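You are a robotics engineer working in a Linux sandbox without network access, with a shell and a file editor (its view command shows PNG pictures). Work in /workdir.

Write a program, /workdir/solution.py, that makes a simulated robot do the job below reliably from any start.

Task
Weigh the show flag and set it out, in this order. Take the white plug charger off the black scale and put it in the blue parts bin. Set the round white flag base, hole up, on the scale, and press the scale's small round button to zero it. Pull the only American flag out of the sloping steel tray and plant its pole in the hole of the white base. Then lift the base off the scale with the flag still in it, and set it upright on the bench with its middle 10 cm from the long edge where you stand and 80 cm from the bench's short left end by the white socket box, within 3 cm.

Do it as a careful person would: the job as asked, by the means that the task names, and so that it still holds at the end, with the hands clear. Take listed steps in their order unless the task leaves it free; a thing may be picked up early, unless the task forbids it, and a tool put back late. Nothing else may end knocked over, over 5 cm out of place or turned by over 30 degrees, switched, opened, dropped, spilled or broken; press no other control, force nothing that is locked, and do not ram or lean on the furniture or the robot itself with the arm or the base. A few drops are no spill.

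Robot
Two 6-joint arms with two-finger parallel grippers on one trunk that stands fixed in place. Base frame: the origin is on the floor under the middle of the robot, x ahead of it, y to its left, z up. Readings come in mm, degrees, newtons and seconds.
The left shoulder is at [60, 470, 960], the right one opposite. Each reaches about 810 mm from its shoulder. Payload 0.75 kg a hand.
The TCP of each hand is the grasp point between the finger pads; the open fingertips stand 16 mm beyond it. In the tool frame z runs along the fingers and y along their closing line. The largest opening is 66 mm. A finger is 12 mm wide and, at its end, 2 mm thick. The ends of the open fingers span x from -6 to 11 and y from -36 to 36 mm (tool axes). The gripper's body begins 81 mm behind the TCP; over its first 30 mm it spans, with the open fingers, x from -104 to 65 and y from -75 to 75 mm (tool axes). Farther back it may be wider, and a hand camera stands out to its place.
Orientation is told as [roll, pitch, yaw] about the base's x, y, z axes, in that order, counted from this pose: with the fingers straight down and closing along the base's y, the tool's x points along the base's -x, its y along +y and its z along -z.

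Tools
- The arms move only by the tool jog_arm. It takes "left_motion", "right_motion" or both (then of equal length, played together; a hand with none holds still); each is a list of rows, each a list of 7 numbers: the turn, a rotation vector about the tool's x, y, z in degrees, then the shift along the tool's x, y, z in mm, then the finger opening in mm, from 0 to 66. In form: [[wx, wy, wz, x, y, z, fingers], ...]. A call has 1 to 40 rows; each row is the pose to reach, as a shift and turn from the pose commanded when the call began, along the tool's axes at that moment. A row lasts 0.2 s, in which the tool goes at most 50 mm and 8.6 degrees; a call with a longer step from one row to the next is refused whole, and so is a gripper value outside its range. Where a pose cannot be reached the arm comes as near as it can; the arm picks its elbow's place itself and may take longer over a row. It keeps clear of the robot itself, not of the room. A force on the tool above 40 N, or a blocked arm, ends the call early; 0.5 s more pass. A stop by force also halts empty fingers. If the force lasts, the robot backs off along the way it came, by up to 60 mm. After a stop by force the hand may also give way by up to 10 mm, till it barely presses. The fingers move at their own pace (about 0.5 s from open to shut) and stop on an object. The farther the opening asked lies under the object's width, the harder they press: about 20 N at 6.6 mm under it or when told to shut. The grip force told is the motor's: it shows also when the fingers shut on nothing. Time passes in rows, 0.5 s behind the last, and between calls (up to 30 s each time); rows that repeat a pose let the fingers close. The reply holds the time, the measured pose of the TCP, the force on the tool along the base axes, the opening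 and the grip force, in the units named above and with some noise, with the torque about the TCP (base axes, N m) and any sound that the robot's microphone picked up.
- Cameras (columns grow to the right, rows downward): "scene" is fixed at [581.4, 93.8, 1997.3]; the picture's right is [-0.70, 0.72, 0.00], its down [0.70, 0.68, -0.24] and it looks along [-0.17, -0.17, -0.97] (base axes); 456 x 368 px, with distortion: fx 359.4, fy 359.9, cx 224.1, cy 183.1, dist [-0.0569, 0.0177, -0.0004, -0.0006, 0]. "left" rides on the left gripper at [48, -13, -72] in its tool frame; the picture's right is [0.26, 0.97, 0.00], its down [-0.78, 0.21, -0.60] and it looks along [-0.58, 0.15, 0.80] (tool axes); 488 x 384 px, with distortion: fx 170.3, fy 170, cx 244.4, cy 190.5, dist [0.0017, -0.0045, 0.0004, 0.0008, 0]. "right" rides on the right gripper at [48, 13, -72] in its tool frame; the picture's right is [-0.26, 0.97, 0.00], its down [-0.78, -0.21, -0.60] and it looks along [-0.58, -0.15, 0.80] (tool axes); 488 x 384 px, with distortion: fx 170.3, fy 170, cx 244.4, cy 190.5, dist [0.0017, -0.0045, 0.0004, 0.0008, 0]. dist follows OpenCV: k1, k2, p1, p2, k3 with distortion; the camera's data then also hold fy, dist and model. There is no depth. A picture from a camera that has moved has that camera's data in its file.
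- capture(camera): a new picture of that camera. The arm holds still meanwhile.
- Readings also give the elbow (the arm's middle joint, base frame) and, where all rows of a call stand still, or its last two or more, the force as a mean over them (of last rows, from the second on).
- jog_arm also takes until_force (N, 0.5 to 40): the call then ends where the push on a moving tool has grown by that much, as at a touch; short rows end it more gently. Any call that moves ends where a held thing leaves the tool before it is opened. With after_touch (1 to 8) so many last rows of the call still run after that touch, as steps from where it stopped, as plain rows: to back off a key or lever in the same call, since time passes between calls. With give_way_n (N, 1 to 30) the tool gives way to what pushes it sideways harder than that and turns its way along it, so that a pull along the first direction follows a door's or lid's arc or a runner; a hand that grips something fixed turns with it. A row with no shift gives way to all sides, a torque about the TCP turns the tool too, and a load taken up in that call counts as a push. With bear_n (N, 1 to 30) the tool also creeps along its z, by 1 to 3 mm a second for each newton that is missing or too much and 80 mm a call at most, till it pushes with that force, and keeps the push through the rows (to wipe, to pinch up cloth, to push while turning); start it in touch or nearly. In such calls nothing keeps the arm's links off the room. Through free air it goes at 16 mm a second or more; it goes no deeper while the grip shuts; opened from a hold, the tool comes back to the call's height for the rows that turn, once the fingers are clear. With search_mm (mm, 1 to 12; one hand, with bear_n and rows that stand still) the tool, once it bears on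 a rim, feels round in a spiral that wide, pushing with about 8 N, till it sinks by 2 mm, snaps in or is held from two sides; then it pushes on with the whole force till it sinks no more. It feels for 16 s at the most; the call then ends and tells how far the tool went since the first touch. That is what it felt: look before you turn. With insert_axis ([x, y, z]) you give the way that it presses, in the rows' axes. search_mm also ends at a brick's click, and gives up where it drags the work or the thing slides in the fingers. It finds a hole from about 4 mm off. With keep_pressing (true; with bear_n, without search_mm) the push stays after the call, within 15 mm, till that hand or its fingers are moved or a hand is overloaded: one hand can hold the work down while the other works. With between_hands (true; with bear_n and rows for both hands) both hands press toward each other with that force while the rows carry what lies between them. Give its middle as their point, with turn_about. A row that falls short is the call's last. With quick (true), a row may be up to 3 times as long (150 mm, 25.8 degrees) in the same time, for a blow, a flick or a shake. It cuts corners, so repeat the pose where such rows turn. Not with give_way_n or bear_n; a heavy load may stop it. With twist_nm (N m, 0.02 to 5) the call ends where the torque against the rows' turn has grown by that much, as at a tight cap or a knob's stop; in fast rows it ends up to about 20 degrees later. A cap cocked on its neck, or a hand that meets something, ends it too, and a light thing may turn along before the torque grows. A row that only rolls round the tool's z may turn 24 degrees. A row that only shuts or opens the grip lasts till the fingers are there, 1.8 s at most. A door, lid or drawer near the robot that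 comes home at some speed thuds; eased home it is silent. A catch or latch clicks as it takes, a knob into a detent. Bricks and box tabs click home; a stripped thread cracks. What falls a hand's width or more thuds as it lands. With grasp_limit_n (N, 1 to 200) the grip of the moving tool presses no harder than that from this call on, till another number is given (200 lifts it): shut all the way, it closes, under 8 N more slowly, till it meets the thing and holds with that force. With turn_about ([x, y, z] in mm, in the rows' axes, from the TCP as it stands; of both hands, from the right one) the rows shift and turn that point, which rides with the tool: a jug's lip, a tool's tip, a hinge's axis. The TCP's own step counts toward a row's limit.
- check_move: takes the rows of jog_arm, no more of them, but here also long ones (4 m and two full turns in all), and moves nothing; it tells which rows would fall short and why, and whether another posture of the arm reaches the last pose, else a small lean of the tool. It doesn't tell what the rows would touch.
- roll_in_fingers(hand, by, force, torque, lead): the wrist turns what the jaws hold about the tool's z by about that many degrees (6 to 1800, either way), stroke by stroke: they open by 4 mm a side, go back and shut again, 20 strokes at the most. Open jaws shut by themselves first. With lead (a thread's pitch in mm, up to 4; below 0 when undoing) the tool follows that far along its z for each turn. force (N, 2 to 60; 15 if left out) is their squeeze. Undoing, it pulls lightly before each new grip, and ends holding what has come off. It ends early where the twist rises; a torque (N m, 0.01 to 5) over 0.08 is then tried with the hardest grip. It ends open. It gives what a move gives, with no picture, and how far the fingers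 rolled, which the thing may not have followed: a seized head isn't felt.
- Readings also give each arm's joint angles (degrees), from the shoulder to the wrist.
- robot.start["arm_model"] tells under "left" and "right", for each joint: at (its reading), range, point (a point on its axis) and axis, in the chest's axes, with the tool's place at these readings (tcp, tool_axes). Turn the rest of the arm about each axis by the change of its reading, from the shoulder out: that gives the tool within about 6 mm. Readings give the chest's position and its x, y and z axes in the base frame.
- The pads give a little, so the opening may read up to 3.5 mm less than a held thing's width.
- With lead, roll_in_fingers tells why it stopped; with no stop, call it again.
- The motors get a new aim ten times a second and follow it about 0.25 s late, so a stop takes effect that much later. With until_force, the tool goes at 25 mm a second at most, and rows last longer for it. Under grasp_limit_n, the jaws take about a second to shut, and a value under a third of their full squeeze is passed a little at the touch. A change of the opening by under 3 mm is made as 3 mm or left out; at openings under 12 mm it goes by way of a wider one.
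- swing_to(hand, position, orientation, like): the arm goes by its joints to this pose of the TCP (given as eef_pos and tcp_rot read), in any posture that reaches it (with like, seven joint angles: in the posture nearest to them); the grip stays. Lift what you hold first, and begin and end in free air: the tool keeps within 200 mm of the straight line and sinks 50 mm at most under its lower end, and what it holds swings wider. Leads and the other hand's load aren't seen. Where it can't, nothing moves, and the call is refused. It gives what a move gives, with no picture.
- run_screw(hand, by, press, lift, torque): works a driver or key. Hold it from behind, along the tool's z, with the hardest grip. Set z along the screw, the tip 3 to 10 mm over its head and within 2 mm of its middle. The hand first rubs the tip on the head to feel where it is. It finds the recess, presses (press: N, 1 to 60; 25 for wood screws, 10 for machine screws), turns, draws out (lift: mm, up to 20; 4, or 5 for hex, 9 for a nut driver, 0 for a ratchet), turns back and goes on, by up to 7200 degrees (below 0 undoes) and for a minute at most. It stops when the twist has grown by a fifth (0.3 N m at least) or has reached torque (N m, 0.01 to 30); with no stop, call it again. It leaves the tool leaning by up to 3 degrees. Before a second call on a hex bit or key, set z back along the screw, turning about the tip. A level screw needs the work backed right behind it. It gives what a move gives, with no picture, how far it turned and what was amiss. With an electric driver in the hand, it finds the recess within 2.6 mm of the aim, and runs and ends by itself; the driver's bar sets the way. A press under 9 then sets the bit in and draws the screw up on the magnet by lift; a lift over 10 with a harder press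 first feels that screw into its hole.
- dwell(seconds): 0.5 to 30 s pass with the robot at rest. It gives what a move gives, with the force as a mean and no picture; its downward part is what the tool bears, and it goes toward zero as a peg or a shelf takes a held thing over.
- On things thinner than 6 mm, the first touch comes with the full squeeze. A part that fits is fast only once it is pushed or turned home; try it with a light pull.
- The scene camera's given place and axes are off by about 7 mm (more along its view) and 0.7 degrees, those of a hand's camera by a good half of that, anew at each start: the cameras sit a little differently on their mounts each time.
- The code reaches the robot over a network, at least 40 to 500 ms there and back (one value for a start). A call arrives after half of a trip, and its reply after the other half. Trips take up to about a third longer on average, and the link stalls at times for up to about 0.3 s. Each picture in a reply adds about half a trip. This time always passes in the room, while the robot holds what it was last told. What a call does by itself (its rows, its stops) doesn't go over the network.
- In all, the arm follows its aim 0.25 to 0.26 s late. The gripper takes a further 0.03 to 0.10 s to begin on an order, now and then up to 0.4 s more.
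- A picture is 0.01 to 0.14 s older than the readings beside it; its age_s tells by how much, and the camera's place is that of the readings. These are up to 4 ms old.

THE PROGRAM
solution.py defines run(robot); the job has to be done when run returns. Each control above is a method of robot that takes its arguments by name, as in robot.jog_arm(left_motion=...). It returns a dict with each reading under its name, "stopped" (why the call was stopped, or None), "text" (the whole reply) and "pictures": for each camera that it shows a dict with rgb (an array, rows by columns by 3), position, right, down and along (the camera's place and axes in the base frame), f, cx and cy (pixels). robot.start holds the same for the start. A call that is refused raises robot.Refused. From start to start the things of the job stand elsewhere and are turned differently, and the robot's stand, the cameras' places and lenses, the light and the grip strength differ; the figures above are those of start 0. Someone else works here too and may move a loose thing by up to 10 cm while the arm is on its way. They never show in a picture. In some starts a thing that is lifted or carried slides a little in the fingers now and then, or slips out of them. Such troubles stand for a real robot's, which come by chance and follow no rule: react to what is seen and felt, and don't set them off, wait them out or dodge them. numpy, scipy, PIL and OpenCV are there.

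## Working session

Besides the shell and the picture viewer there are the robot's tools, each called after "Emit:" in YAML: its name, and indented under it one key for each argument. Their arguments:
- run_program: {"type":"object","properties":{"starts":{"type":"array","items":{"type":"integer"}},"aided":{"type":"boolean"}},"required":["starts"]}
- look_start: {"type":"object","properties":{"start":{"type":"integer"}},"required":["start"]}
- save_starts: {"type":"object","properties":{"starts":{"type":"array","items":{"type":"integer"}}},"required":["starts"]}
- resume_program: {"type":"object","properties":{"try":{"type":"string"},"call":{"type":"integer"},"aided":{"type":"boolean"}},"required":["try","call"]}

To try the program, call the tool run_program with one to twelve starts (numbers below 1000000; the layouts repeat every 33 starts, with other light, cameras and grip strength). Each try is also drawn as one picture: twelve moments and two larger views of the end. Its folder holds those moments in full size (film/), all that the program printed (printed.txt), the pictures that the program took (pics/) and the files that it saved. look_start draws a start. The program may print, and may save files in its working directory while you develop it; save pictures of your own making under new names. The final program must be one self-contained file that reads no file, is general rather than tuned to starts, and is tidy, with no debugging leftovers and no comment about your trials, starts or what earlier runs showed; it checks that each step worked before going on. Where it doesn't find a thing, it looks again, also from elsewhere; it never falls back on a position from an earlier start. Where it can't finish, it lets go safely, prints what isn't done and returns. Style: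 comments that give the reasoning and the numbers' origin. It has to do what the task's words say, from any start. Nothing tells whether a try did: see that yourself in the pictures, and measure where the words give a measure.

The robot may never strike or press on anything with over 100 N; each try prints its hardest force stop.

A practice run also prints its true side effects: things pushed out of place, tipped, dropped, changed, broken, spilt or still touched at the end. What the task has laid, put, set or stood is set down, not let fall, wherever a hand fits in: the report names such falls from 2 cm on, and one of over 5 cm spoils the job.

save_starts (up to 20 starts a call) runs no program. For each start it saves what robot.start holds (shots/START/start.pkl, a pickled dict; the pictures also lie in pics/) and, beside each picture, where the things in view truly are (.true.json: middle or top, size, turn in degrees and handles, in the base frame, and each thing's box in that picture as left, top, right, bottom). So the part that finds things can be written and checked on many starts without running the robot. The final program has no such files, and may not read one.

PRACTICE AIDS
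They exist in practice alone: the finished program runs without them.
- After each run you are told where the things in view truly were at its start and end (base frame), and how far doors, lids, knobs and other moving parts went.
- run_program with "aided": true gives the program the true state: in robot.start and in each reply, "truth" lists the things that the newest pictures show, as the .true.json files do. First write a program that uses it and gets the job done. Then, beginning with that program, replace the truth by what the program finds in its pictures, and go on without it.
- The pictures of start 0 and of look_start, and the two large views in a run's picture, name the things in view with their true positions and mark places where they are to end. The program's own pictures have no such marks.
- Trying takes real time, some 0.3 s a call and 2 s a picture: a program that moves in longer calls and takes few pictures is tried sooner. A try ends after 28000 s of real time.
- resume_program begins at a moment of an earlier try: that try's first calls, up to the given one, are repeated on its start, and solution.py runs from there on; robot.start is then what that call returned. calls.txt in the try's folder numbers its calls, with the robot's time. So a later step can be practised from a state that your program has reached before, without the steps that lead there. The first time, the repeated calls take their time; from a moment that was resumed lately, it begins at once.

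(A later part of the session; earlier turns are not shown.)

Emit:
run_program:
  starts: [302,131,25]
  aided: true

```text
start 302: the program ran to its end; ended at 513 s after 201 calls; force stops 0; side effects: none; picture: runs/053_start302/film.png
truly, at the start (base frame, mm): plug charger middle [559.0, 120.0, 820.0], turned 90.0 degrees; parts bin middle [465.0, 300.0, 822.0], turned -103.0 degrees; flag desk stand middle [493.0, -82.0, 806.0], turned 43.0 degrees; kitchen scale pan top [587.0, 100.0, 808.0], turned -90.0 degrees; kitchen scale tare button middle [483.0, 45.0, 809.0], slid to -0.0 (shut 0.0, open 2.0); small american flag middle [539.0, -380.0, 1082.0], turned -57.0 degrees; white stand's hole top [493.0, -82.0, 797.0], turned 43.0 degrees; demo bench top [710.0, 60.0, 790.0], turned 90.0 degrees; flag cloth middle [500.0, -428.0, 1110.0], its own corners [[541.0, -386.0, 1093.0], [463.0, -461.0, 1035.0], [428.0, -397.0, 1094.0], [540.0, -410.0, 1191.0]], 41% lying open; locating pin middle [524.0, -518.0, 951.0], turned 90.0 degrees; locating pin middle [524.0, -534.0, 947.0], turned 90.0 degrees; locating pin middle [524.0, -550.0, 943.0], turned 90.0 degrees; locating pin middle [524.0, -566.0, 939.0], turned 90.0 degrees; degreaser spray middle [410.0, 650.0, 925.0], turned -70.0 degrees; locating pin middle [524.0, -582.0, 934.0], turned 90.0 degrees; sponge bowl middle [410.0, 475.0, 815.0], turned 90.0 degrees
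truly, at the end (base frame, mm): plug charger middle [468.0, 306.0, 816.0], turned 86.0 degrees; parts bin middle [465.0, 300.0, 822.0], turned -103.0 degrees; flag desk stand middle [432.0, -53.0, 806.0], turned 79.0 degrees; kitchen scale pan top [587.0, 100.0, 808.0], turned -90.0 degrees; kitchen scale tare button middle [483.0, 45.0, 809.0], slid to -0.0 (shut 0.0, open 2.0); small american flag middle [437.0, -49.0, 937.0], turned 63.0 degrees; white stand's hole top [432.0, -53.0, 797.0], turned 79.0 degrees; demo bench top [710.0, 60.0, 790.0], turned 90.0 degrees; degreaser spray middle [410.0, 650.0, 925.0], turned -70.0 degrees; sponge bowl middle [410.0, 475.0, 815.0], turned 90.0 degrees
truly, parts that move: kitchen scale tare button slides from 0 (shut) to 2 (open) mm: -0 at the start, -0 to 2 on the way, -0 at the end; degreaser spray trigger turns from 0 (shut) to 20 (open) degrees: -0 at the start, -0 to -0 on the way, -0 at the end; turntable plate turns from 0 (shut) to 360 (open) degrees: 0.3 at the start, 0.3 to 0.3 on the way, 0.3 at the end
rough [337.86 750.47] [333.97 744.04] [334.97 747.04]
== [69] survey
   grip charger 34.8 askew 0
white 1903
== [89] charger_to_bin
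   grip base 18.0 askew -35
== [111] base_to_scale
   [119] heard: click
zero 0.83737755
== [124] zero_scale
 pull -0 pull 6 pull 12 pull 19 pull 27   foot 1 0.5   foot 1 0.0
   sight base [ 4.83 -0.4 ] foot [-0.17  0.21] rise 0.4 hi -0.4 dist 188 cross 92  0.1 0.8/-4.7>-9.4  1.4 0.6/-20.2>-22.6
   deep 1 [array([-0.76, -2.7 , 23.08]), array([-0.32, -0.53, 23.39])]
== [175] plant_flag
   grip base 17.4 askew 5
goal miss [-3.41  0.54  0.  ]
== [199] set_out
The job is done.
calls 201 pics 58 cpu 14

start 131: the program ran to its end; ended at 474 s after 223 calls; force stops 0; side effects: none; picture: runs/053_start131/film.png
truly, at the start (base frame, mm): plug charger middle [480.0, 155.0, 820.0], turned 90.0 degrees; parts bin middle [432.0, 307.0, 822.0], turned 87.0 degrees; flag desk stand middle [478.0, -119.0, 806.0], turned 21.0 degrees; kitchen scale pan top [508.0, 135.0, 808.0], turned -90.0 degrees; kitchen scale tare button middle [404.0, 80.0, 809.0], slid to -0.0 (shut 0.0, open 2.0); small american flag middle [539.0, -380.0, 1082.0], turned -57.0 degrees; white stand's hole top [478.0, -119.0, 797.0], turned 21.0 degrees; demo bench top [710.0, 60.0, 790.0], turned 90.0 degrees; degreaser spray middle [410.0, 650.0, 925.0], turned -70.0 degrees; flag cloth middle [500.0, -428.0, 1110.0], its own corners [[541.0, -386.0, 1093.0], [463.0, -461.0, 1035.0], [428.0, -397.0, 1094.0], [540.0, -410.0, 1191.0]], 41% lying open; sponge bowl middle [410.0, 475.0, 815.0], turned 90.0 degrees; washer middle [408.0, 330.0, 795.0], turned 177.0 degrees; nut middle [453.0, 328.0, 798.0], turned 177.0 degrees
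truly, at the end (base frame, mm): plug charger middle [425.0, 321.0, 811.0], turned 87.0 degrees; parts bin middle [432.0, 307.0, 822.0], turned 87.0 degrees; flag desk stand middle [442.0, -57.0, 806.0], turned 82.0 degrees; kitchen scale pan top [508.0, 135.0, 808.0], turned -90.0 degrees; kitchen scale tare button middle [404.0, 80.0, 809.0], slid to -0.0 (shut 0.0, open 2.0); small american flag middle [447.0, -56.0, 937.0], turned 34.0 degrees; white stand's hole top [442.0, -57.0, 797.0], turned 82.0 degrees; demo bench top [710.0, 60.0, 790.0], turned 90.0 degrees; degreaser spray trigger middle [397.0, 684.0, 1015.0], turned to -0.0 degrees (shut 0.0, open 20.0); degreaser spray middle [410.0, 650.0, 925.0], turned -70.0 degrees; sponge bowl middle [410.0, 475.0, 815.0], turned 90.0 degrees
truly, parts that move: kitchen scale tare button slides from 0 (shut) to 2 (open) mm: -0 at the start, -0 to 1.2 on the way, -0 at the end; degreaser spray trigger turns from 0 (shut) to 20 (open) degrees: -0 at the start, -0 to -0 on the way, -0 at the end; turntable plate turns from 0 (shut) to 360 (open) degrees: 0.3 at the start, 0.3 to 0.3 on the way, 0.3 at the end
rough [339.46 729.45] [332.63 748.22] [332.63 748.22]
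== [64] survey
   look_for charger
Setback: the charger has been moved.
   grip charger 35.0 askew 0
white 1653
== [97] charger_to_bin
   grip base 22.4 askew -35
== [121] base_to_scale
   [130] heard: click
zero 0.91488504
== [135] zero_scale
 pull 0 pull 6 pull 11 pull 16 pull 21 pull 27   foot 1 0.1   foot 1 -0.9
   sight base [2.6  3.69] foot [-0.84  0.25] rise 0.1 hi 0.5 dist 173 cross 92  0.3 1.9/1.0>0.9
   sight base [-1.46 -1.96] foot [-0.12 -0.22] rise -0.3 hi 0.9 dist 175 cross 89  -0.6 -0.4/-3.0>-5.6  0.2 0.2/-21.5>-23.6
   deep 1 [array([-0.42, -0.93, 24.54]), array([-0.19, -0.39, 24.08])]
== [199] plant_flag
   grip base 17.5 askew 15
goal miss [ 7.05 -2.85  0.  ]
== [221] set_out
The job is done.
calls 223 pics 65 cpu 16

start 25: the program ran to its end; ended at 515 s after 203 calls; force stops 0; side effects: none; picture: runs/053_start25/film.png
truly, at the start (base frame, mm): plug charger middle [533.0, 20.0, 820.0], turned 90.0 degrees; parts bin middle [463.0, 193.0, 822.0], turned -115.0 degrees; flag desk stand middle [602.0, -235.0, 806.0], turned 67.0 degrees; kitchen scale pan top [561.0, 0.0, 808.0], turned -90.0 degrees; kitchen scale tare button middle [457.0, -55.0, 809.0], slid to -0.0 (shut 0.0, open 2.0); small american flag middle [539.0, -480.0, 1082.0], turned -57.0 degrees; white stand's hole top [602.0, -235.0, 797.0], turned 67.0 degrees; demo bench top [710.0, -40.0, 790.0], turned 90.0 degrees; degreaser spray middle [410.0, 550.0, 925.0], turned -70.0 degrees; sponge bowl middle [410.0, 375.0, 815.0], turned 90.0 degrees; flag cloth middle [500.0, -528.0, 1110.0], its own corners [[541.0, -486.0, 1093.0], [463.0, -561.0, 1035.0], [428.0, -497.0, 1094.0], [540.0, -510.0, 1191.0]], 41% lying open; display turntable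 plug middle [605.0, 579.0, 880.0], turned 0.0 degrees
truly, at the end (base frame, mm): plug charger middle [479.0, 193.0, 815.0], turned 71.0 degrees; parts bin middle [463.0, 193.0, 822.0], turned -115.0 degrees; flag desk stand middle [435.0, -155.0, 806.0], turned 76.0 degrees; kitchen scale pan top [561.0, 0.0, 808.0], turned -90.0 degrees; kitchen scale tare button middle [457.0, -55.0, 809.0], slid to -0.0 (shut 0.0, open 2.0); small american flag middle [439.0, -161.0, 937.0], turned 4.0 degrees; white stand's hole top [435.0, -155.0, 797.0], turned 76.0 degrees; demo bench top [710.0, -40.0, 790.0], turned 90.0 degrees; degreaser spray middle [410.0, 550.0, 925.0], turned -70.0 degrees; flag cloth middle [446.0, -209.0, 969.0], its own corners [[443.0, -161.0, 949.0], [459.0, -259.0, 896.0], [379.0, -237.0, 940.0], [446.0, -166.0, 1050.0]], 48% lying open
truly, parts that move: kitchen scale tare button slides from 0 (shut) to 2 (open) mm: -0 at the start, -0 to 1.2 on the way, -0 at the end; degreaser spray trigger turns from 0 (shut) to 20 (open) degrees: -0 at the start, -0 to -0 on the way, -0 at the end; turntable plate turns from 0 (shut) to 360 (open) degrees: 0.4 at the start, 0.4 to 0.4 on the way, 0.4 at the end
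rough [345.49 652.22] [340.63 632.03] [336.63 642.03]
== [68] survey
   grip charger 36.7 askew 10
white 2035
== [88] charger_to_bin
   grip base 18.0 askew -35
   [99] STOP stopped in row 7 (right hand): the held thing left the tool; the commanded pose is now the measured one
Setback: right arm: stopped in row 7 (right hand): the held thing left the tool; the commanded pose is now the measured one.
   look_for base
   grip base 17.6 askew -20
== [125] base_to_scale
   [132] heard: click
zero 0.92481345
== [137] zero_scale
 pull 0 pull 6 pull 13 pull 22 pull 29   foot 1 -1.5   foot 1 -3.0
   sight base [-3.14  1.41] foot [-2.6   0.05] rise 2.3 hi -0.3 dist 172 cross 89  0.3 -0.8/-4.8>-9.5  0.5 -0.5/-20.8>-22.9
   deep 1 [array([-1.13, -0.75, 23.23]), array([-0.06, -0.43, 21.86])]
== [182] plant_flag
   grip base 19.1 askew 10
goal miss [-0.88 -0.7   0.  ]
== [200] set_out
The job is done.
calls 203 pics 62 cpu 14
```

```bash
cd /workdir && ls && cat build.py && cat dev/t12.py && cat dev/log.py && wc -l src/*.py
```

```text
S.py
allthings.py
b10.pkl
b9.pkl
ba1.py
ba2.py
ba3.py
ba5.pkl
bak
build.py
cal1.py
cal8.pkl
common.py
dev
ds
ed.py
feas.py
feas2.py
fr.py
mk.py
p5.pkl
p5b.pkl
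pics
runs
sheet.py
shots
solution.py
src
start0
tab.py
tb.py
tb10.py
tb11.py
tb12.py
tb2.py
tb3.py
tb4.py
tb5.py
tb6.py
tb7.py
tb8.py
tb9.py
tbc.py
tbin.py
tbn.py
tc.py
tc2.py
tc3.py
tc4.py
tc5.py
tc6.py
tcreep.py
td.py
tdeep.py
tdeep2.py
tdisp.py
tent.py
tf.py
tf2.py
tf3.py
tfar.py
tfar2.py
tfe2.py
tfe3.py
tfe4.py
tfe5.py
tfe6.py
tfe7.py
tfeas.py
tft.py
tg.py
tgr.py
tgr2.py
tgr3.py
th.py
th2.py
th3.py
tl.py
tl2.py
tmask.py
tmoved.py
tms.py
tmv.py
tmv2.py
tmv3.py
tmv4.py
toff.py
tp.py
tp2.py
tpf.py
tpk.py
tpk2.py
tpl.py
tpl2.py
tpr.py
tpy.py
tpy2.py
tq.py
ts.py
ts2.py
tshape.py
tsi.py
tsi2.py
tsl2.py
tslip.py
tstop.py
tsw.py
twh.py
v
vw.py
import glob, sys, re
src=''.join(open(f).read() for f in sorted(glob.glob('/workdir/src/[0-9]*.py')))
if not sys.argv[1:]: src=''.join(l for l in src.splitlines(True) if not l.rstrip().endswith('# DEV'))
for extra in sys.argv[1:]:
    src+='\n\n'+open(f'/workdir/dev/{extra}.py').read()
open('/workdir/solution.py','w').write(src.rstrip()+'\n')
_ch = charger_handling
def _run(robot):
    job = Job(robot)
    job.persist(job.survey); _mark(job, 'survey')
    global charger_handling
    pick = [42, -42, 31, -31, 42, -42][int(robot.start['left_eef_pos'][2] * 10) % 6]
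    def charger_handling():
        way = _ch()
        askew = bearing(way.guises[:, :3, 0])
        return replace(way, penalties=np.where(abs(askew - pick) < 1, 0, np.where(abs(askew + pick) < 1, 2, 20)) + abs(pos(way.guises)[:, 0]) / 30)
    job.persist(job.charger_to_bin); job.persist(job.clear_hands)
import pickle as _pk, traceback as _tb, time as _tm
class _Logger:
    def __init__(s, robot):
        s._r = robot; s.start = robot.start; s.Refused = robot.Refused; s.log = [('start', None, robot.start)]; s.marks=[]
    def __getattr__(s, name):
        def f(**k):
            if _JOBS: _STATES[len(s.log)-1] = _state(_JOBS[0])
            r = getattr(s._r, name)(**k); s.log.append((name, k, r))
            if r.get('stopped'): print('   [%d] STOP' % (len(s.log)-1), r['stopped'][:110])
            for line in r.get('text', '').split('\n'):
                if line.split(':')[0].replace('left', '').replace('right', '') not in ('t', '_eef_pos', '_tcp_rot', '_ft_force', '_wrist_torque', '_finger_gap', '_gripper_force', '_joint angles', '_elbow', 'chest position', 'chest axes', " joints allow a turn about the tool's z of", '') and name != 'capture':
                    if not (line.startswith(('stops so far', 'stopped in')) or 'mean' in line[:30]): print('   [%d] %s' % (len(s.log)-1, line[:200]))
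            return r
        return f
_run = run
_JOBS = []
_init = Job.__init__
def _init2(self, robot): _init(self, robot); _JOBS.append(self)
Job.__init__ = _init2
def run(robot):
    np.set_printoptions(precision=2, suppress=True, linewidth=200)
    p = _Logger(robot); t0=_tm.process_time()
    try: _run(p)
    except Exception: print(_tb.format_exc()[-900:])
    finally:
        print('calls', len(p.log)-1, 'pics', sum(n=='capture' for n,_,_ in p.log), 'cpu %.0f' % (_tm.process_time()-t0))
        _pk.dump(p.log, open('log.pkl', 'wb')); _pk.dump(_STATES, open('states.pkl', 'wb'))
   171 src/10_kin.py
   271 src/20_world.py
   165 src/30_view.py
   334 src/35_find.py
   155 src/40_calib.py
   192 src/50_arm.py
   263 src/70_cell.py
   212 src/80_move.py
   285 src/85_flag.py
   208 src/90_job.py
  2256 total
```

```bash
cd /workdir && cat src/90_job.py
```

```text
# ---------------------------------------------------------------------------------------------
# The job
# ---------------------------------------------------------------------------------------------

class Job(FlagBearer):
    """The steps of the task. Each can be begun again after a setback, and ends with a check."""

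    def rough_bench(self):
        """The bench's corner as the scene camera shows it past the parked arms or, in doubt, as all cameras do."""
        for side in SIDES:
            self.park(side)
        for cameras in (["scene"], ["scene", *SIDES]):
            bench, certain = find_bench([self.view(camera) for camera in cameras])
            if certain:
                return bench
        raise Setback("the bench is not to be seen")

    def survey(self):
        """Finds the bench and the things on it, and calibrates the arms on the way."""
        self.things, views = {}, []
        self.bench = self.rough_bench()
        for side in ("right", "left"):
            for pose in self.survey_poses(side, 10):
                self.travel(side, pose, (50, 35, 20))
                views.append(self.view(side))
            self.park(side)
        views.append(self.view("scene"))
        if self.link.calibration.solve(views, self.bench) > 1.5:
            self.link.calibration = Calibration()
            raise Setback("the pictures do not agree with each other")
        print('rough', pos(self.bench)[:2], end=' ')  # DEV
        self.bench = self.rough_bench()     # calibrated, the scene camera has it to 15 mm
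        print(pos(self.bench)[:2], end=' ')  # DEV
        # The goal is measured from the bench's left end, which shows well only from high above.
        corner = [self.look_at(["left"], pos(self.bench @ shift([x, 0, 0])), 330, (0, 10, 20, 30), 400)
                  for x in (60, 330)]
        self.park("left")
        bench = trim_bench(views + corner, self.bench)
        if bench is None:
            raise Setback("the bench's edges are not to be seen")
        self.bench = bench
        print(pos(self.bench)[:2])  # DEV
        middle = pos(self.bench @ shift([220, -640, 0]))
        for name in APPEARANCES:
            if not self.search(name, views, middle, [220, 360]):
                self.things = {}
                raise Setback(f"the {name} is not to be seen")
        self.socket = self.bench @ TRAY @ shift(-SOCKET_DEPTH * UP) @ turn("z", -151)
        self.note_flag(self.socket)

    def bin_places(self):
        """On top of the loose parts, which reach up to 14 mm; a little higher or tipped where the hand needs it."""
        x, yaw, tip, above = combos([-22, -10, 0, 10, 22], np.arange(0, 360, 15), [-20, 0, 20], [0, 6])
        heights = 14 + 0.35 * abs(tip) + above
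        poses = self.things["bin"] @ shift(np.c_[x, 0 * x, heights]) @ turn("z", yaw) @ turn("y", tip)
        return Destination(poses, abs(tip) / 20 + above / 5, 70)

    def charger_in_bin(self):
        place = self.things["bin"]
        view = self.look_at(SIDES, pos(place), 130, (0, 15))
        self.refit("bin", [view])
        inside = apply(place, level_grid((-62, 62), (-42, 42), 25, 1))
        print('white', white_area(view, inside))  # DEV
        return white_area(view, inside) > 700       # its narrow side is 42 x 24 mm

    def charger_to_bin(self):
        if not ("charger" in self.lost and self.charger_in_bin()):      # it may have slipped right into it
            self.watch()
            self.bring(charger_handling(), self.bin_places(), "bin")
            if not self.charger_in_bin():
                self.lost.add("charger")
                raise Setback("the charger is not in the bin")
        del self.things["charger"]

    def pan_places(self):
        x, y = combos([-22, 0], [-22, 0, 22])
        spots = self.things["scale"] @ shift(PAN + np.c_[x, y, 0 * x])
        planting = [self.planting_strain(side, spots[:, None] @ pole_grips(LOW_GRIP)).min(1) + extra
                    for side, extra in (("right", 0), ("left", 4))]     # the left hand needs a handover
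        costs = np.minimum(np.min(planting, 0), 20) + np.hypot(x, y) / 60
        return Destination((spots[:, None] @ HEADINGS).reshape(-1, 4, 4), np.repeat(costs, len(HEADINGS)), 30)

    def base_to_scale(self):
        self.watch()
        side = self.bring(base_handling(False), self.pan_places(), "scale")
        if not self.refit("base", [self.view(side)]):
            self.look_for("base")
        if np.abs(apply(inverse(self.things["scale"]), [pos(self.things["base"])])[0] - PAN).max() > 45:
            raise Setback("the base does not stand on the scale's pan")

    def shows_zero(self, side):
        """Whether the scale's display reads zero; glare may hide it, so it looks from several directions."""
        views = [self.view(side)]
        while True:
            self.refit("scale", views[-1:])
            print('zero', zero_likeness(views[-1], self.things["scale"]))  # DEV
            if zero_likeness(views[-1], self.things["scale"]) > 0.7:        # other numbers score under 0.5
                return True
            if len(views) == 4:
                return False
            views.append(self.look_at([side], pos(self.things["scale"] @ shift(DISPLAY)), 80, size=30,
                                      unlike=[view.eye for view in views[1:]]))

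    def zero_scale(self):
        """Presses the button with shut fingers, as upright as the reach allows, and harder till it clicks."""
        self.watch()
        azimuth, tilt, roll = combos(np.arange(0, 360, 15), [0, 15, 30, 45], [0, 90, 180, 270])
        tips = np.c_[1.5 + 5 * np.cos(np.radians(roll)) * (tilt > 0), 0 * tilt, 16 + 0 * tilt]      # the lowest corner
        tools = self.things["scale"] @ shift(BUTTON + 4 * UP) @ aim(azimuth, tilt, roll) @ shift(-tips)
        costs = np.array([self.space(side, gap=0, planning=True).line_strain(tools, 45 * UP) for side in SIDES])
        if not np.isfinite(costs).any():
            raise Setback("no hand can reach the scale's button")
        side, best = cheapest(self.varied(costs + tilt / 8))
        side, tool = SIDES[side], tools[best]
        arm = self.arms[side]
        self.park(OTHER[side])
        force, clicks = 8, self.link.clicks
        for _ in range(3):
            arm.fingers(0)
            self.travel(side, raised(tool, 45))
            tool = self.make_sure(side, "scale") @ tool
            arm.settle(tool, 1.5)
            arm.press(force, 60)
            arm.fingers(WIDE)
            self.link.call("dwell", seconds=2)      # the display is slow
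            if self.shows_zero(side):
                return
            force += 10 * (self.link.clicks == clicks)
        if self.link.clicks == clicks:
            raise Setback("the scale does not go to zero")
        print("The scale's button clicked, but its display could not be read as zero.")

    def plant_flag(self):
        self.watch()
        if self.socket is not None:
            if not self.holder("pole"):
                self.grip_in_socket()
            self.draw_out()
        side = self.holder("pole")
        if side:
            tools = self.things["base"] @ HEADINGS @ inverse(self.held[side]["pole"])
            if not np.isfinite(self.planting_strain(side, tools)).any():
                self.hand_over(side)
                side = OTHER[side]
            self.insert_pole(side)
            arm = self.arms[side]
            arm.fingers(POLE_OPENING)
            self.detach(side)
            arm.glide(backed(arm.pose, HOVER))
        self.link.call("dwell", seconds=4)      # the scale weighs the flag with no hand on it
        self.confirm_flag(OTHER[side or "left"])

    def goal_places(self):
        """The goal, and spots round it in case something is in the way; any heading that leaves the cloth free."""
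        x, y = combos([-12, 0, 12], [-12, 0, 12])
        poses = (self.bench @ shift(GOAL + np.c_[x, y, 0 * x]))[:, None] @ HEADINGS
        costs = 3 * self.crowding(poses, ("base", *FLAG)) + np.hypot(x, y)[:, None] / 6
        return Destination(poses.reshape(-1, 4, 4), costs.ravel(), 30)

    def set_out(self):
        self.watch()
        goal = pos(self.bench @ shift(GOAL))
        if self.holder("base") or np.linalg.norm(pos(self.things["base"]) - goal) > 20:
            self.confirm_flag(self.bring(base_handling(True), self.goal_places()))
        print('goal miss', pos(self.things["base"]) - goal)  # DEV
        if np.linalg.norm(pos(self.things["base"]) - goal) > 20:     # the task allows 30; the rest is for errors
            raise Setback("the base does not stand at its goal")

    def clear_hands(self):
        """Sets down on a free spot whatever a step that failed has left in a hand, and parks the arms."""
        for side in SIDES:
            if held := self.held[side]:
                poses = (shift(self.free_spots(held))[:, None] @ HEADINGS[::3]).reshape(-1, 4, 4)
                way = charger_handling() if "charger" in held else base_handling("pole" in held)
                if way.names[0] not in held:        # a flag by itself is laid flat
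                    way = replace(way, names=FLAG, release=POLE_OPENING, round=False)
                    poses = raised(poses, 22) @ aim(0, -25) @ held["pole"]
                self.set_down(side, way, Destination(poses, 3 * self.crowding(poses, way.names), 30))
        for side in SIDES:
            self.park(side)

    def persist(self, step, tries=6):
        """Does a step, beginning it again after each setback; tells whether it was done in the end."""
        for self.setbacks in range(tries):
            try:
                if self.setbacks:
                    self.recover()
                step()
                return True
            except (Setback, ValueError) as setback:        # the latter from a fit with too little to go by
                print(f"Setback: {setback}.")
        return False


def run(robot):
    job = Job(robot)
    steps = [(job.survey, "finding the things"),
             (job.charger_to_bin, "putting the charger into the bin"),
             (job.base_to_scale, "setting the base on the scale"),
             (job.zero_scale, "zeroing the scale"),
             (job.plant_flag, "planting the flag in the base"),
             (job.set_out, "setting the base with the flag at its place on the bench")]
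    while steps and job.persist(steps[0][0]):
        _mark(job, steps[0][0].__name__)  # DEV
        steps.pop(0)
    if not job.persist(job.clear_hands):
        steps.append((job.clear_hands, "letting go and taking the hands clear"))
    print("Not done: " + "; ".join(words for _, words in steps) + "." if steps else "The job is done.")
```

```bash
cd /workdir && cat src/80_move.py && cat src/70_cell.py
```

```text
# ---------------------------------------------------------------------------------------------
# Picking things up and setting them down
# ---------------------------------------------------------------------------------------------

HOVER = 55.0                # how far before a grip the hand stops for a last look
HEADINGS = turn("z", np.arange(0, 360, 5))


@dataclass
class Handling:
    """The ways to pick a thing up."""

    names: tuple            # the thing, and what comes along with it
    grips: np.ndarray       # tool poses in its own axes
    guises: np.ndarray      # poses, in its own axes, that the fingers may take it to have
    penalties: np.ndarray   # what each guise costs
    widths: tuple           # its least and its greatest width between the fingers
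    release: float          # how much wider they open to let it go
    round: bool             # whether any heading is as good as another


def charger_handling():
    """Across its body, from either end; if the reach needs it, a little off its middle or askew.

    Askew it either turns square in the fingers, or is held by two corners, which lie 51 mm apart.
    Up to 42 degrees the fingers stay clear of its prongs.
    """
    azimuth, tilt, roll = combos([0, 180], [0, 12, 24, 35, 45, 55], [0, 180])
    askew, along = combos([0, -10, 10, -20, 20, -31, 31, -42, 42], [0, -6, 6])
    guises = shift(np.c_[along, 0 * along, 0 * along]) @ turn("z", askew)
    return Handling(("charger",), backed(raised(aim(azimuth, tilt, roll), 15), 4), guises,
                    np.minimum(askew ** 2 / 100, 3 + abs(askew) / 20) + abs(along) / 30, (CHARGER_WIDTH, 51), 10, False)


def base_handling(with_flag):
    """By its hub, as the disc is wider than the hand opens. Past a flag the hand has to lean far.

    The fingertips reach some 9 mm beyond the hub's axis; short of that, they squeeze it out forward.
    """
    tilts = np.array([58, 63] if with_flag else [15, 30, 42, 52, 60])
    grips = backed(shift([4, 0, 24]) @ aim(0 * tilts, tilts), 8)
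    return Handling(("base", "pole", "cloth") if with_flag else ("base",), grips,
                    HEADINGS, np.zeros(len(HEADINGS)), (22, 25), 34, True)


def flip_costs(side, tools, joints):
    """What it costs to get between tool poses and a posture: a wrist that has to flip over makes a wide detour."""
    return np.nan_to_num(np.abs(joints_for(side, tools) - joints)[..., 3]) / 60


@dataclass
class Destination:
    """Where a thing may be set down."""

    poses: np.ndarray
    costs: np.ndarray
    lift: float             # from how high it is lowered
    final: bool = True


class Mover(Cell):
    """Plans and carries out transfers, by way of a free spot on the bench where no one arm can do it."""

    def site_strain(self, side, way, poses, lift, taking):
        """The strain, for each pose of a thing and each grip, of taking it up or setting it down."""
        gap = WIDE if taking else way.widths[0] + way.release
        space = self.space(side, way.names[:2] if taking else way.names, gap, True)
        tools = poses[..., None, :, :] @ way.grips
        strain = space.line_strain(tools, lift * UP)
        if taking or way.round:
            free = np.isfinite(strain)
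            strain[free] = np.maximum(strain[free], space.approach_strain(tools[free], HOVER))
        return strain

    def taking_costs(self, way, poses):
        """For each arm, each pose of a thing and each grip, the cost of taking it up in its best guise."""
        guises = poses[..., None, :, :] @ way.guises
        return np.array([(self.site_strain(side, way, guises, 30, True) + way.penalties[:, None]).min(-2)
                         for side in SIDES])

    def setting_costs(self, side, way, destination):
        return self.site_strain(side, way, destination.poses, destination.lift, False) + destination.costs[:, None]

    def crowding(self, poses, names):
        """How near things at each of these poses come to others on the bench: about 1 where they touch."""
        balls = moved_balls(poses, np.vstack([THING_BALLS[name] for name in names]))
        room = self.space("left", names, planning=True).gaps(balls.reshape(-1, 4))[1:].min(0)
        return np.exp(-room.reshape(balls.shape[:-1]).min(-1) / 20)

    def free_spots(self, names):
        """Spots on the bench's front strip and on the scale's pan with room for a thing and the fingers round it."""
        strip = apply(self.bench, level_grid((55, 340), (-930, -350), 0, 35).reshape(-1, 3))
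        pan = apply(self.things["scale"], level_grid((-38, 60), (-48, 49), SCALE_HEIGHT, 32).reshape(-1, 3))
        return np.vstack([spots[self.space("left", (*names, support), planning=True)
                                .gaps(np.c_[spots + 30 * UP, np.zeros(len(spots))])[1:].min(0) > 55]
                          for spots, support in ((strip, "bench"), (pan, "scale"))])

    def stopovers(self, way, destination):
        """Free spots, each at the cost of going on from there with the better arm; the bench is preferred."""
        spots = self.free_spots(way.names)
        spots = spots[np.argsort(np.linalg.norm(spots[:, :2] - [450, 0], axis=1))[:36]]     # both arms reach there
        poses = shift(spots)[:, None] @ HEADINGS[::1 if way.round else 3]
        onward = np.min([(self.site_strain(side, way, poses, 30, True)
                          + self.setting_costs(side, way, destination).min(0)).min(-1) for side in SIDES], 0)
        if way.round:
            onward[:] = onward.min(1, keepdims=True, initial=np.inf)
        onward += 1 + 2 * (spots[:, 2:] > BENCH_TOP + 1)
        useful = np.isfinite(onward)
        return Destination(poses[useful], onward[useful], 30, final=False)

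    def plan_transfer(self, way, destination):
        """The arm, the grip (as a handling with only that one) and the place for a thing's next move."""
        for self.daring in (0, 6, 11):      # the arms' balls are some mm thicker than the arms
            taking, best = self.taking_costs(way, self.things[way.names[0]]), (np.inf,)
            for direct in (True, False):
                place = destination if direct else self.stopovers(way, destination)
                setting = [self.setting_costs(side, way, place).min(0, initial=np.inf) for side in SIDES]
                costs = self.varied(taking + setting)
                if costs.min() < best[0]:
                    side, grip = cheapest(costs)
                    best = costs.min(), SIDES[side], replace(way, grips=way.grips[[grip]]), place
                if best[0] < 6:     # no way with a stopover costs less
                    break
            if np.isfinite(best[0]):
                return best[1:]
        raise Setback(f"no arm can move the {way.names[0]} from where it is")

    def take(self, side, way, destination):
        """Grips a thing, in the one way given and ready for its destination, and lifts it a little."""
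        arm, name = self.arms[side], way.names[0]
        self.park(OTHER[side])
        arm.fingers(WIDE)
        guises = self.things[name] @ way.guises
        costs = self.site_strain(side, way, guises, 30, True)[:, 0] + way.penalties
        last = destination.poses[np.argmin(self.setting_costs(side, way, destination))] @ way.grips[0]
        costs += flip_costs(side, guises @ way.grips[0], joints_for(side, last))
        tool = guises[np.argmin(self.varied(costs))] @ way.grips[0]
        self.travel(side, backed(tool, HOVER))
        tool = self.make_sure(side, name) @ tool
        arm.settle(backed(tool, 25), 2)
        arm.settle(tool, 2)
        arm.fingers(way.widths[0] - 11)     # the full squeeze; shut, they would snap onto the pole if the base slipped
        print('   grip %s %.1f' % (name, arm.width), 'askew %.0f' % wrap(bearing((inverse(self.things[name]) @ tool)[:3, 1]) - 90, 180))  # DEV
        if not way.widths[0] - 6 < arm.width < way.widths[1] + 5:
            raise Setback(f"the fingers shut to {arm.width:.0f} mm, not on the {name}")
        self.attach(side, way.names)
        arm.glide(raised(arm.pose, 30))
        if name == "base" and has_tipped(self.link.view(side), arm.pose @ self.held[side][name], arm.pose):
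            arm.glide(tool)
            arm.fingers(arm.width + way.release)
            self.detach(side)
            raise Setback("the base tips in the fingers")

    def as_held(self, side, way):
        """A handling narrowed down to the grip that a hand has."""
        return replace(way, grips=inverse(self.held[side][way.names[0]])[None], widths=(self.arms[side].width,) * 2)

    def set_down(self, side, way, destination, support=None):
        """Carries what a hand holds to the best place of a destination, lowers it and lets go."""
        arm, name = self.arms[side], way.names[0]
        way = self.as_held(side, way)
        costs = self.setting_costs(side, way, destination)[:, 0]
        if not np.isfinite(costs).any():
            raise Setback(f"the {side} arm cannot set the {name} down there")
        tools = destination.poses @ way.grips[0]
        costs += np.linalg.norm(turn_of(inverse(arm.pose) @ tools), axis=1) / 200 + flip_costs(side, tools, arm.joints)
        tool = tools[np.argmin(self.varied(costs))]
        self.carry(side, raised(tool, destination.lift))
        if support:
            tool = self.make_sure(side, support) @ tool
        arm.settle(raised(tool, 12), 2)
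        if arm.is_empty:
            raise Setback(f"the {name} is no longer between the fingers")
        arm.glide(raised(tool, -1.5))       # the soft arm then rests it with a newton or two
        arm.fingers(arm.width + way.release)
        self.detach(side)
        arm.glide(backed(tool, HOVER) if way.round else raised(tool, destination.lift))

    def bring(self, way, destination, support=None):
        """Moves a thing to a destination, from where it stands or from the hand that holds it."""
        name = way.names[0]
        for _ in range(4):
            side, place = self.holder(name), destination
            if side is None:
                side, chosen, place = self.plan_transfer(way, destination)
                self.take(side, chosen, place)
            if not np.isfinite(self.setting_costs(side, self.as_held(side, way), place)).any():
                place = self.stopovers(way, destination)
            self.set_down(side, way, place, support if place.final else None)
            self.daring = 0
            if place.final:
                return side
            self.park(side)
        raise Setback(f"the {name} gets no nearer to its place")

    def recover(self):
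        """After a setback: notes what has left the fingers, and draws empty hands clear."""
        for side, arm in self.arms.items():
            held = self.held[side]
            if held and arm.is_empty:
                self.detach(side)
                self.lost.update(held)
            if not self.held[side]:
                arm.fingers(max(arm.gap, min(arm.width + 25, WIDE)))
                ways = [backed(arm.pose, HOVER), raised(arm.pose, HOVER), raised(backed(arm.pose, 35), 35)]
                room = [self.space(side).clearance(joints_for(side, blend(arm.pose, way, [0, .3, .6, 1])))
                        for way in ways]
                best = int(np.argmax([along[1:].sum() for along in room]))
                if room[best][0] < min(15, room[best][-1]):
                    arm.glide(ways[best])


# ---------------------------------------------------------------------------------------------
# The robot in its room: safe moves and looks
# ---------------------------------------------------------------------------------------------

# The share of an outline that lies on edges is 0.6 to 0.9 for the thing itself, and for chance
# clutter mostly under 0.3.
GOOD_FIT, POOR_FIT = 0.5, 0.3


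def combos(*axes):
    """All combinations of the values on these axes, as one flat array per axis."""
    return [values.ravel() for values in np.meshgrid(*axes, indexing="ij")]


def cheapest(costs):
    """The index of the least cost in an array of any shape."""
    return np.unravel_index(np.argmin(costs), np.shape(costs))


def pointing(target, azimuth, tilt, distance, roll=0.0):
    """Tool poses that point at a target, which the hand's camera then sees just clear of the fingers."""
    distance = np.asarray(distance, float)
    return shift(target) @ aim(azimuth, tilt, roll) @ shift(np.stack([0 * distance - 8, 0 * distance, -distance], -1))


class Cell:
    """Both arms, and what is known of the things around them."""

    def __init__(self, robot):
        self.link = Link(robot)
        self.arms = {side: Arm(side, self.link) for side in SIDES}
        self.things = {}                                # name: pose, of what stands free
        self.held = {side: {} for side in SIDES}        # name: pose in the tool's axes
        self.lost = set()                               # things whose noted pose is only a guess
        self.setbacks = 0                               # in the present step
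        self.daring = 0                                 # how many mm lower an arm may pass over the tray
        self.rng = np.random.default_rng(0)
        self.bench, _ = find_bench([self.view("scene")])    # even a doubtful place will do to draw the arms back

    def varied(self, costs):
        """After a setback chance has a say in each choice, so that a plan that failed is not just repeated."""
        return costs + self.rng.uniform(0, 0.5 * self.setbacks, np.shape(costs))

    def space(self, side, without=(), gap=None, planning=False):
        """The obstacles for an arm; when planning ahead, without its load and the other arm."""
        boxes = furniture_boxes(self.bench, self.daring)
        for name, pose in self.things.items():
            if name not in without:
                boxes += thing_boxes(name, pose)
        if "scale" not in self.things:
            # Until the things are found, the tray's place is rough too, and the flag stands in it.
            boxes += [box(self.bench, (-40, 400), (-1000, -150), (0, 70)),
                      box(self.bench @ TRAY, (-125, 25), (-110, 25), (0, 260))]
        gap = self.arms[side].width if gap is None else gap
        if planning:
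            return Space(side, gap, boxes)
        other = self.arms[OTHER[side]]
        return Space(side, gap, boxes, arm_balls(other.side, other.joints, other.width, self.load(other.side)),
                     self.load(side))

    def load(self, side, names=THING_BALLS):
        return np.vstack([NO_BALLS] + [moved_balls(pose, THING_BALLS[name])
                                       for name, pose in self.held[side].items() if name in names])

    def holder(self, name):
        return next((side for side in SIDES if name in self.held[side]), None)

    def attach(self, side, names):
        for name in names:
            self.held[side][name] = inverse(self.arms[side].pose) @ self.things.pop(name)

    def detach(self, side):
        """Notes that a hand has let go. The charger or the base then stands level on the bench or the scale."""
        poses, self.held[side] = {name: self.arms[side].pose @ pose for name, pose in self.held[side].items()}, {}
        landing = np.eye(4)
        for name in {"charger", "base"} & set(poses):
            pose = poses[name]
            floor = BENCH_TOP + SCALE_HEIGHT * self.on_scale(pos(pose))
            landing = shift([*pos(pose)[:2], floor]) @ turn("z", bearing(pose[:3, 0])) @ inverse(pose)
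        self.things.update({name: landing @ pose for name, pose in poses.items()})

    # Moves

    def travel(self, side, pose, margins=(22, 15, 9), speed=FAST):
        """Takes a hand to a pose by any free way, with the widest margin that leaves one."""
        arm = self.arms[side]
        start, goal = np.clip(arm.joints, JOINT_LOW, JOINT_HIGH), joints_for(side, pose)
        for margin in margins:
            legs = joint_path(self.space(side), start, goal, margin)
            if legs:
                for leg in legs:
                    arm.follow(leg, speed if margin == margins[0] else GENTLE)
                return
        raise Setback(f"the {side} arm finds no free way to {pos(pose).round()}")

    def carry(self, side, pose):
        """The same with what it holds kept upright, and as low as the things in the way allow.

        Should it slip, it then lands on its underside. The base with the flag goes slowly, or the
        hand would run on into the pole.
        """
        arm, held = self.arms[side], self.held[side]
        start = tool_at(side, np.clip(arm.joints, JOINT_LOW + 0.3, JOINT_HIGH - 0.3))
        for headroom, margin in ((10, 14), (70, 14), (70, 7), (200, 7)):
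            legs = upright_path(self.space(side), start, pose, margin, max(start[2, 3], pose[2, 3]) + headroom)
            if legs:
                for leg in legs:
                    arm.follow(leg, 1.3 * SLOW if "base" in held and "pole" in held else GENTLE)
                return
        if "base" in held:
            raise Setback(f"the {side} arm finds no way to carry the base to {pos(pose).round()}")
        self.travel(side, pose, speed=GENTLE)

    def park(self, side):
        """Folds an arm up above its shoulder, turned a little outward, away from the other's work."""
        joints = np.array([10 if side == "left" else -10, -38, 95, 0, 100, 0])
        if np.abs(self.arms[side].joints - joints).max() > 6:
            self.travel(side, tool_at(side, joints), (35, 24, 14, 8))

    # Looks

    def view(self, camera):
        view = self.link.view(camera)
        for side in SIDES:
            view.hide_balls(moved_balls(self.arms[side].pose, self.load(side, ("charger", "base"))), 3)
        if camera == "scene" and "cloth" in self.things:
            view.hide_balls(moved_balls(self.things["cloth"], THING_BALLS["cloth"]))
        return view

    def eye(self, side):
        return apply(self.arms[side].pose, [CAMERA_BALL[side][:3]])[0]

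    def viewpoints(self, side, target, distance, tilts, size, unlike, reserved):
        """Poses with a free sight of a place, the best first, and their costs.

        They lie at about that distance and, if there is room, in other directions than the eyes given.
        They also keep clear of the reserved balls, where the other arm is going to be.
        """
        azimuth, tilt, far, roll = combos(np.arange(-180, 180, 15), tilts, distance * np.array([1, 1.3, 1.7, 2.2, 3]),
                                          [0, -60, 60, 180])
        poses = pointing(target, azimuth, tilt, far, roll)
        eyes = apply(poses, [CAMERA_BALL[side][:3]])[:, 0]
        space = self.space(side)
        space.balls = np.vstack([space.balls, reserved - [0, 0, 0, 10]])
        cost = self.varied(space.strain(poses, 25) + 2 * np.log(far / distance) + np.abs(roll) / 300)
        for eye in unlike:
            cost += 6 * (unit((eyes - target)[:, :2]) @ unit((eye - target)[:2])) ** 2
        return ((poses[k], cost[k]) for k in np.argsort(cost)[:np.isfinite(cost).sum()]
                if space.in_sight(eyes[k], target, size))

    def go_look(self, sides, target, distance=110.0, tilts=(0, 15, 30, 45), size=60.0, unlike=(), reserved=NO_BALLS):
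        """Points whichever of these hands gets the best view at a place, and tells which."""
        best = [(*first, side) for side in sides
                if (first := next(self.viewpoints(side, target, distance, tilts, size, unlike, reserved), None))]
        if not best:
            raise Setback(f"no hand can get a look at {np.round(target)}")
        pose, _, side = min(best, key=lambda option: option[1])
        self.travel(side, pose, (25, 17, 9))
        return side

    def look_at(self, *arguments, **options):
        return self.view(self.go_look(*arguments, **options))

    def survey_poses(self, side, count):
        """Poses that look at the bench's front strip, with the wrist bent in many different ways."""
        tries, rng = 4000, self.rng
        spots = apply(self.bench, rng.uniform([60, -860, 0], [380, -400, 0], (tries, 3)))
        distance = rng.uniform(130, 380, tries)
        poses = pointing(spots, bearing(spots - SHOULDER[side]) + rng.uniform(-70, 70, tries),
                         rng.uniform(-15, 50, tries), distance, rng.uniform(-150, 150, tries))
        joints = joints_for(side, poses)
        free = self.space(side, planning=True).clearance(joints) > 55
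        free &= ((joints > [-80, -35, 48, -110, 25, -150]) & (joints < [80, 70, 145, 110, 115, 150])).all(1)
        if free.sum() < count:
            raise Setback(f"the {side} hand has too few places to look from")
        poses, joints, worth = poses[free], joints[free], distance[free] ** -0.7
        spread = joints / [25, 30, 50, 45, 30, 70]
        chosen = [int(np.argmax(worth))]
        while len(chosen) < count:
            chosen.append(int(np.argmax(cdist(spread, spread[chosen]).min(1) * worth)))
        tour, here = [], self.arms[side].joints
        while chosen:
            chosen.sort(key=lambda k: -np.linalg.norm((joints[k] - here) * JOINT_LEVER))
            tour.append(chosen.pop())
            here = joints[tour[-1]]
        return poses[tour]

    # Keeping track of the things

    def on_scale(self, point):
        scale = self.things.get("scale")
        return scale is not None and (np.abs(apply(inverse(scale), [point])[0, :2]) < [108, 84]).all()

    def relocate(self, name, pose):
        """Notes a thing's new pose; what stands on the scale or in the base has gone with it."""
        old = self.things.get(name, pose)
        if name == "base":
            pose = pose @ turn("z", bearing((inverse(pose) @ old)[:3, 0]))      # pictures don't tell its heading
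        riders = [rider for rider, place in self.things.items() if rider in THING_BALLS and (
            name == "scale" and self.on_scale(pos(place))
            or name == "base" and np.linalg.norm(pos(place) - pos(old)) < 15)]
        self.things.update({rider: pose @ inverse(old) @ self.things[rider] for rider in riders})
        self.things[name] = pose
        self.lost.discard(name)

    def search(self, name, views, middle, reach):
        """Looks for a thing near a place, on the bench or on the scale; tells whether it was found."""
        look, area = APPEARANCES[name], middle[:2, None] + np.outer(np.broadcast_to(reach, 2), [-1, 1])
        floors = (0.0, SCALE_HEIGHT) if name in THING_BALLS else (0.0,)
        guesses = [pose for floor in floors for pose in likely_poses(look, views, area, BENCH_TOP + floor)
                   if len(floors) == 1 or self.on_scale(pos(pose)) == (floor > 0)]
        if name == "base" and name in self.lost:
            guesses += likely_leans(views, self.things["scale"])
        fits = [fit for guess in guesses if (fit := fit_thing(name, views, guess))[1] >= GOOD_FIT]
        if fits:
            self.relocate(name, max(fits, key=lambda fit: fit[1])[0])
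        return bool(fits)

    def refit(self, name, views):
        """Tells whether the views show a thing where it was last known, and if so refines its pose."""
        pose, share = fit_thing(name, views, self.things[name])
        if share >= GOOD_FIT:
            self.relocate(name, pose)
        return share >= GOOD_FIT

    def is_missing(self, name, view):
        return fit_outline(APPEARANCES[name], [view], self.things[name])[1] < POOR_FIT

    def watch(self):
        """Someone may move things at any time: looks for those that the scene camera misses at their place."""
        scene = self.view("scene")
        for name in APPEARANCES:
            if name in self.things and (name in self.lost or self.is_missing(name, scene)):
                self.look_for(name)

    def look_for(self, name):
        """Finds a thing within 130 mm of where it was last known, with new looks from changing directions."""
        sides = [side for side in SIDES if not self.held[side]]
        self.lost.add(name)
        print('   look_for', name)  # DEV
        views = []
        for distance in (110, 110, 200, 300):
            views.append(self.look_at(sides, pos(self.things[name]), distance, size=90, unlike=[v.eye for v in views]))
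            if self.refit(name, views[-1:]) or len(views) > 1 and self.search(name, views, pos(self.things[name]), 130):
                return
        raise Setback(f"the {name} is not to be seen")

    def make_sure(self, side, name):
        """With a hand poised at a thing, tells the small move that its pose needs; a setback if it is a large one."""
        arm, planned = self.arms[side], self.things[name]
        poised, own, scene = arm.pose, self.view(side), self.view("scene")
        if self.is_missing(name, scene) or not (self.refit(name, [own]) or self.refit(name, [scene])):
            self.look_for(name)         # glare or the hand itself may only have hidden it
        change = inverse(planned) @ self.things[name]
        if np.linalg.norm(pos(change)) > 10 or np.linalg.norm(turn_of(change)) > 10:
            raise Setback(f"the {name} has been moved")
        if not self.held[OTHER[side]]:
            self.park(OTHER[side])
        if np.linalg.norm(pos(arm.pose) - pos(poised)) > 5:
            self.travel(side, poised)
        return self.things[name] @ inverse(planned)
```

```bash
cd /workdir && python build.py state log t12 && python -c "import ast;ast.parse(open('solution.py').read())"
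```

```text
(no output)
```

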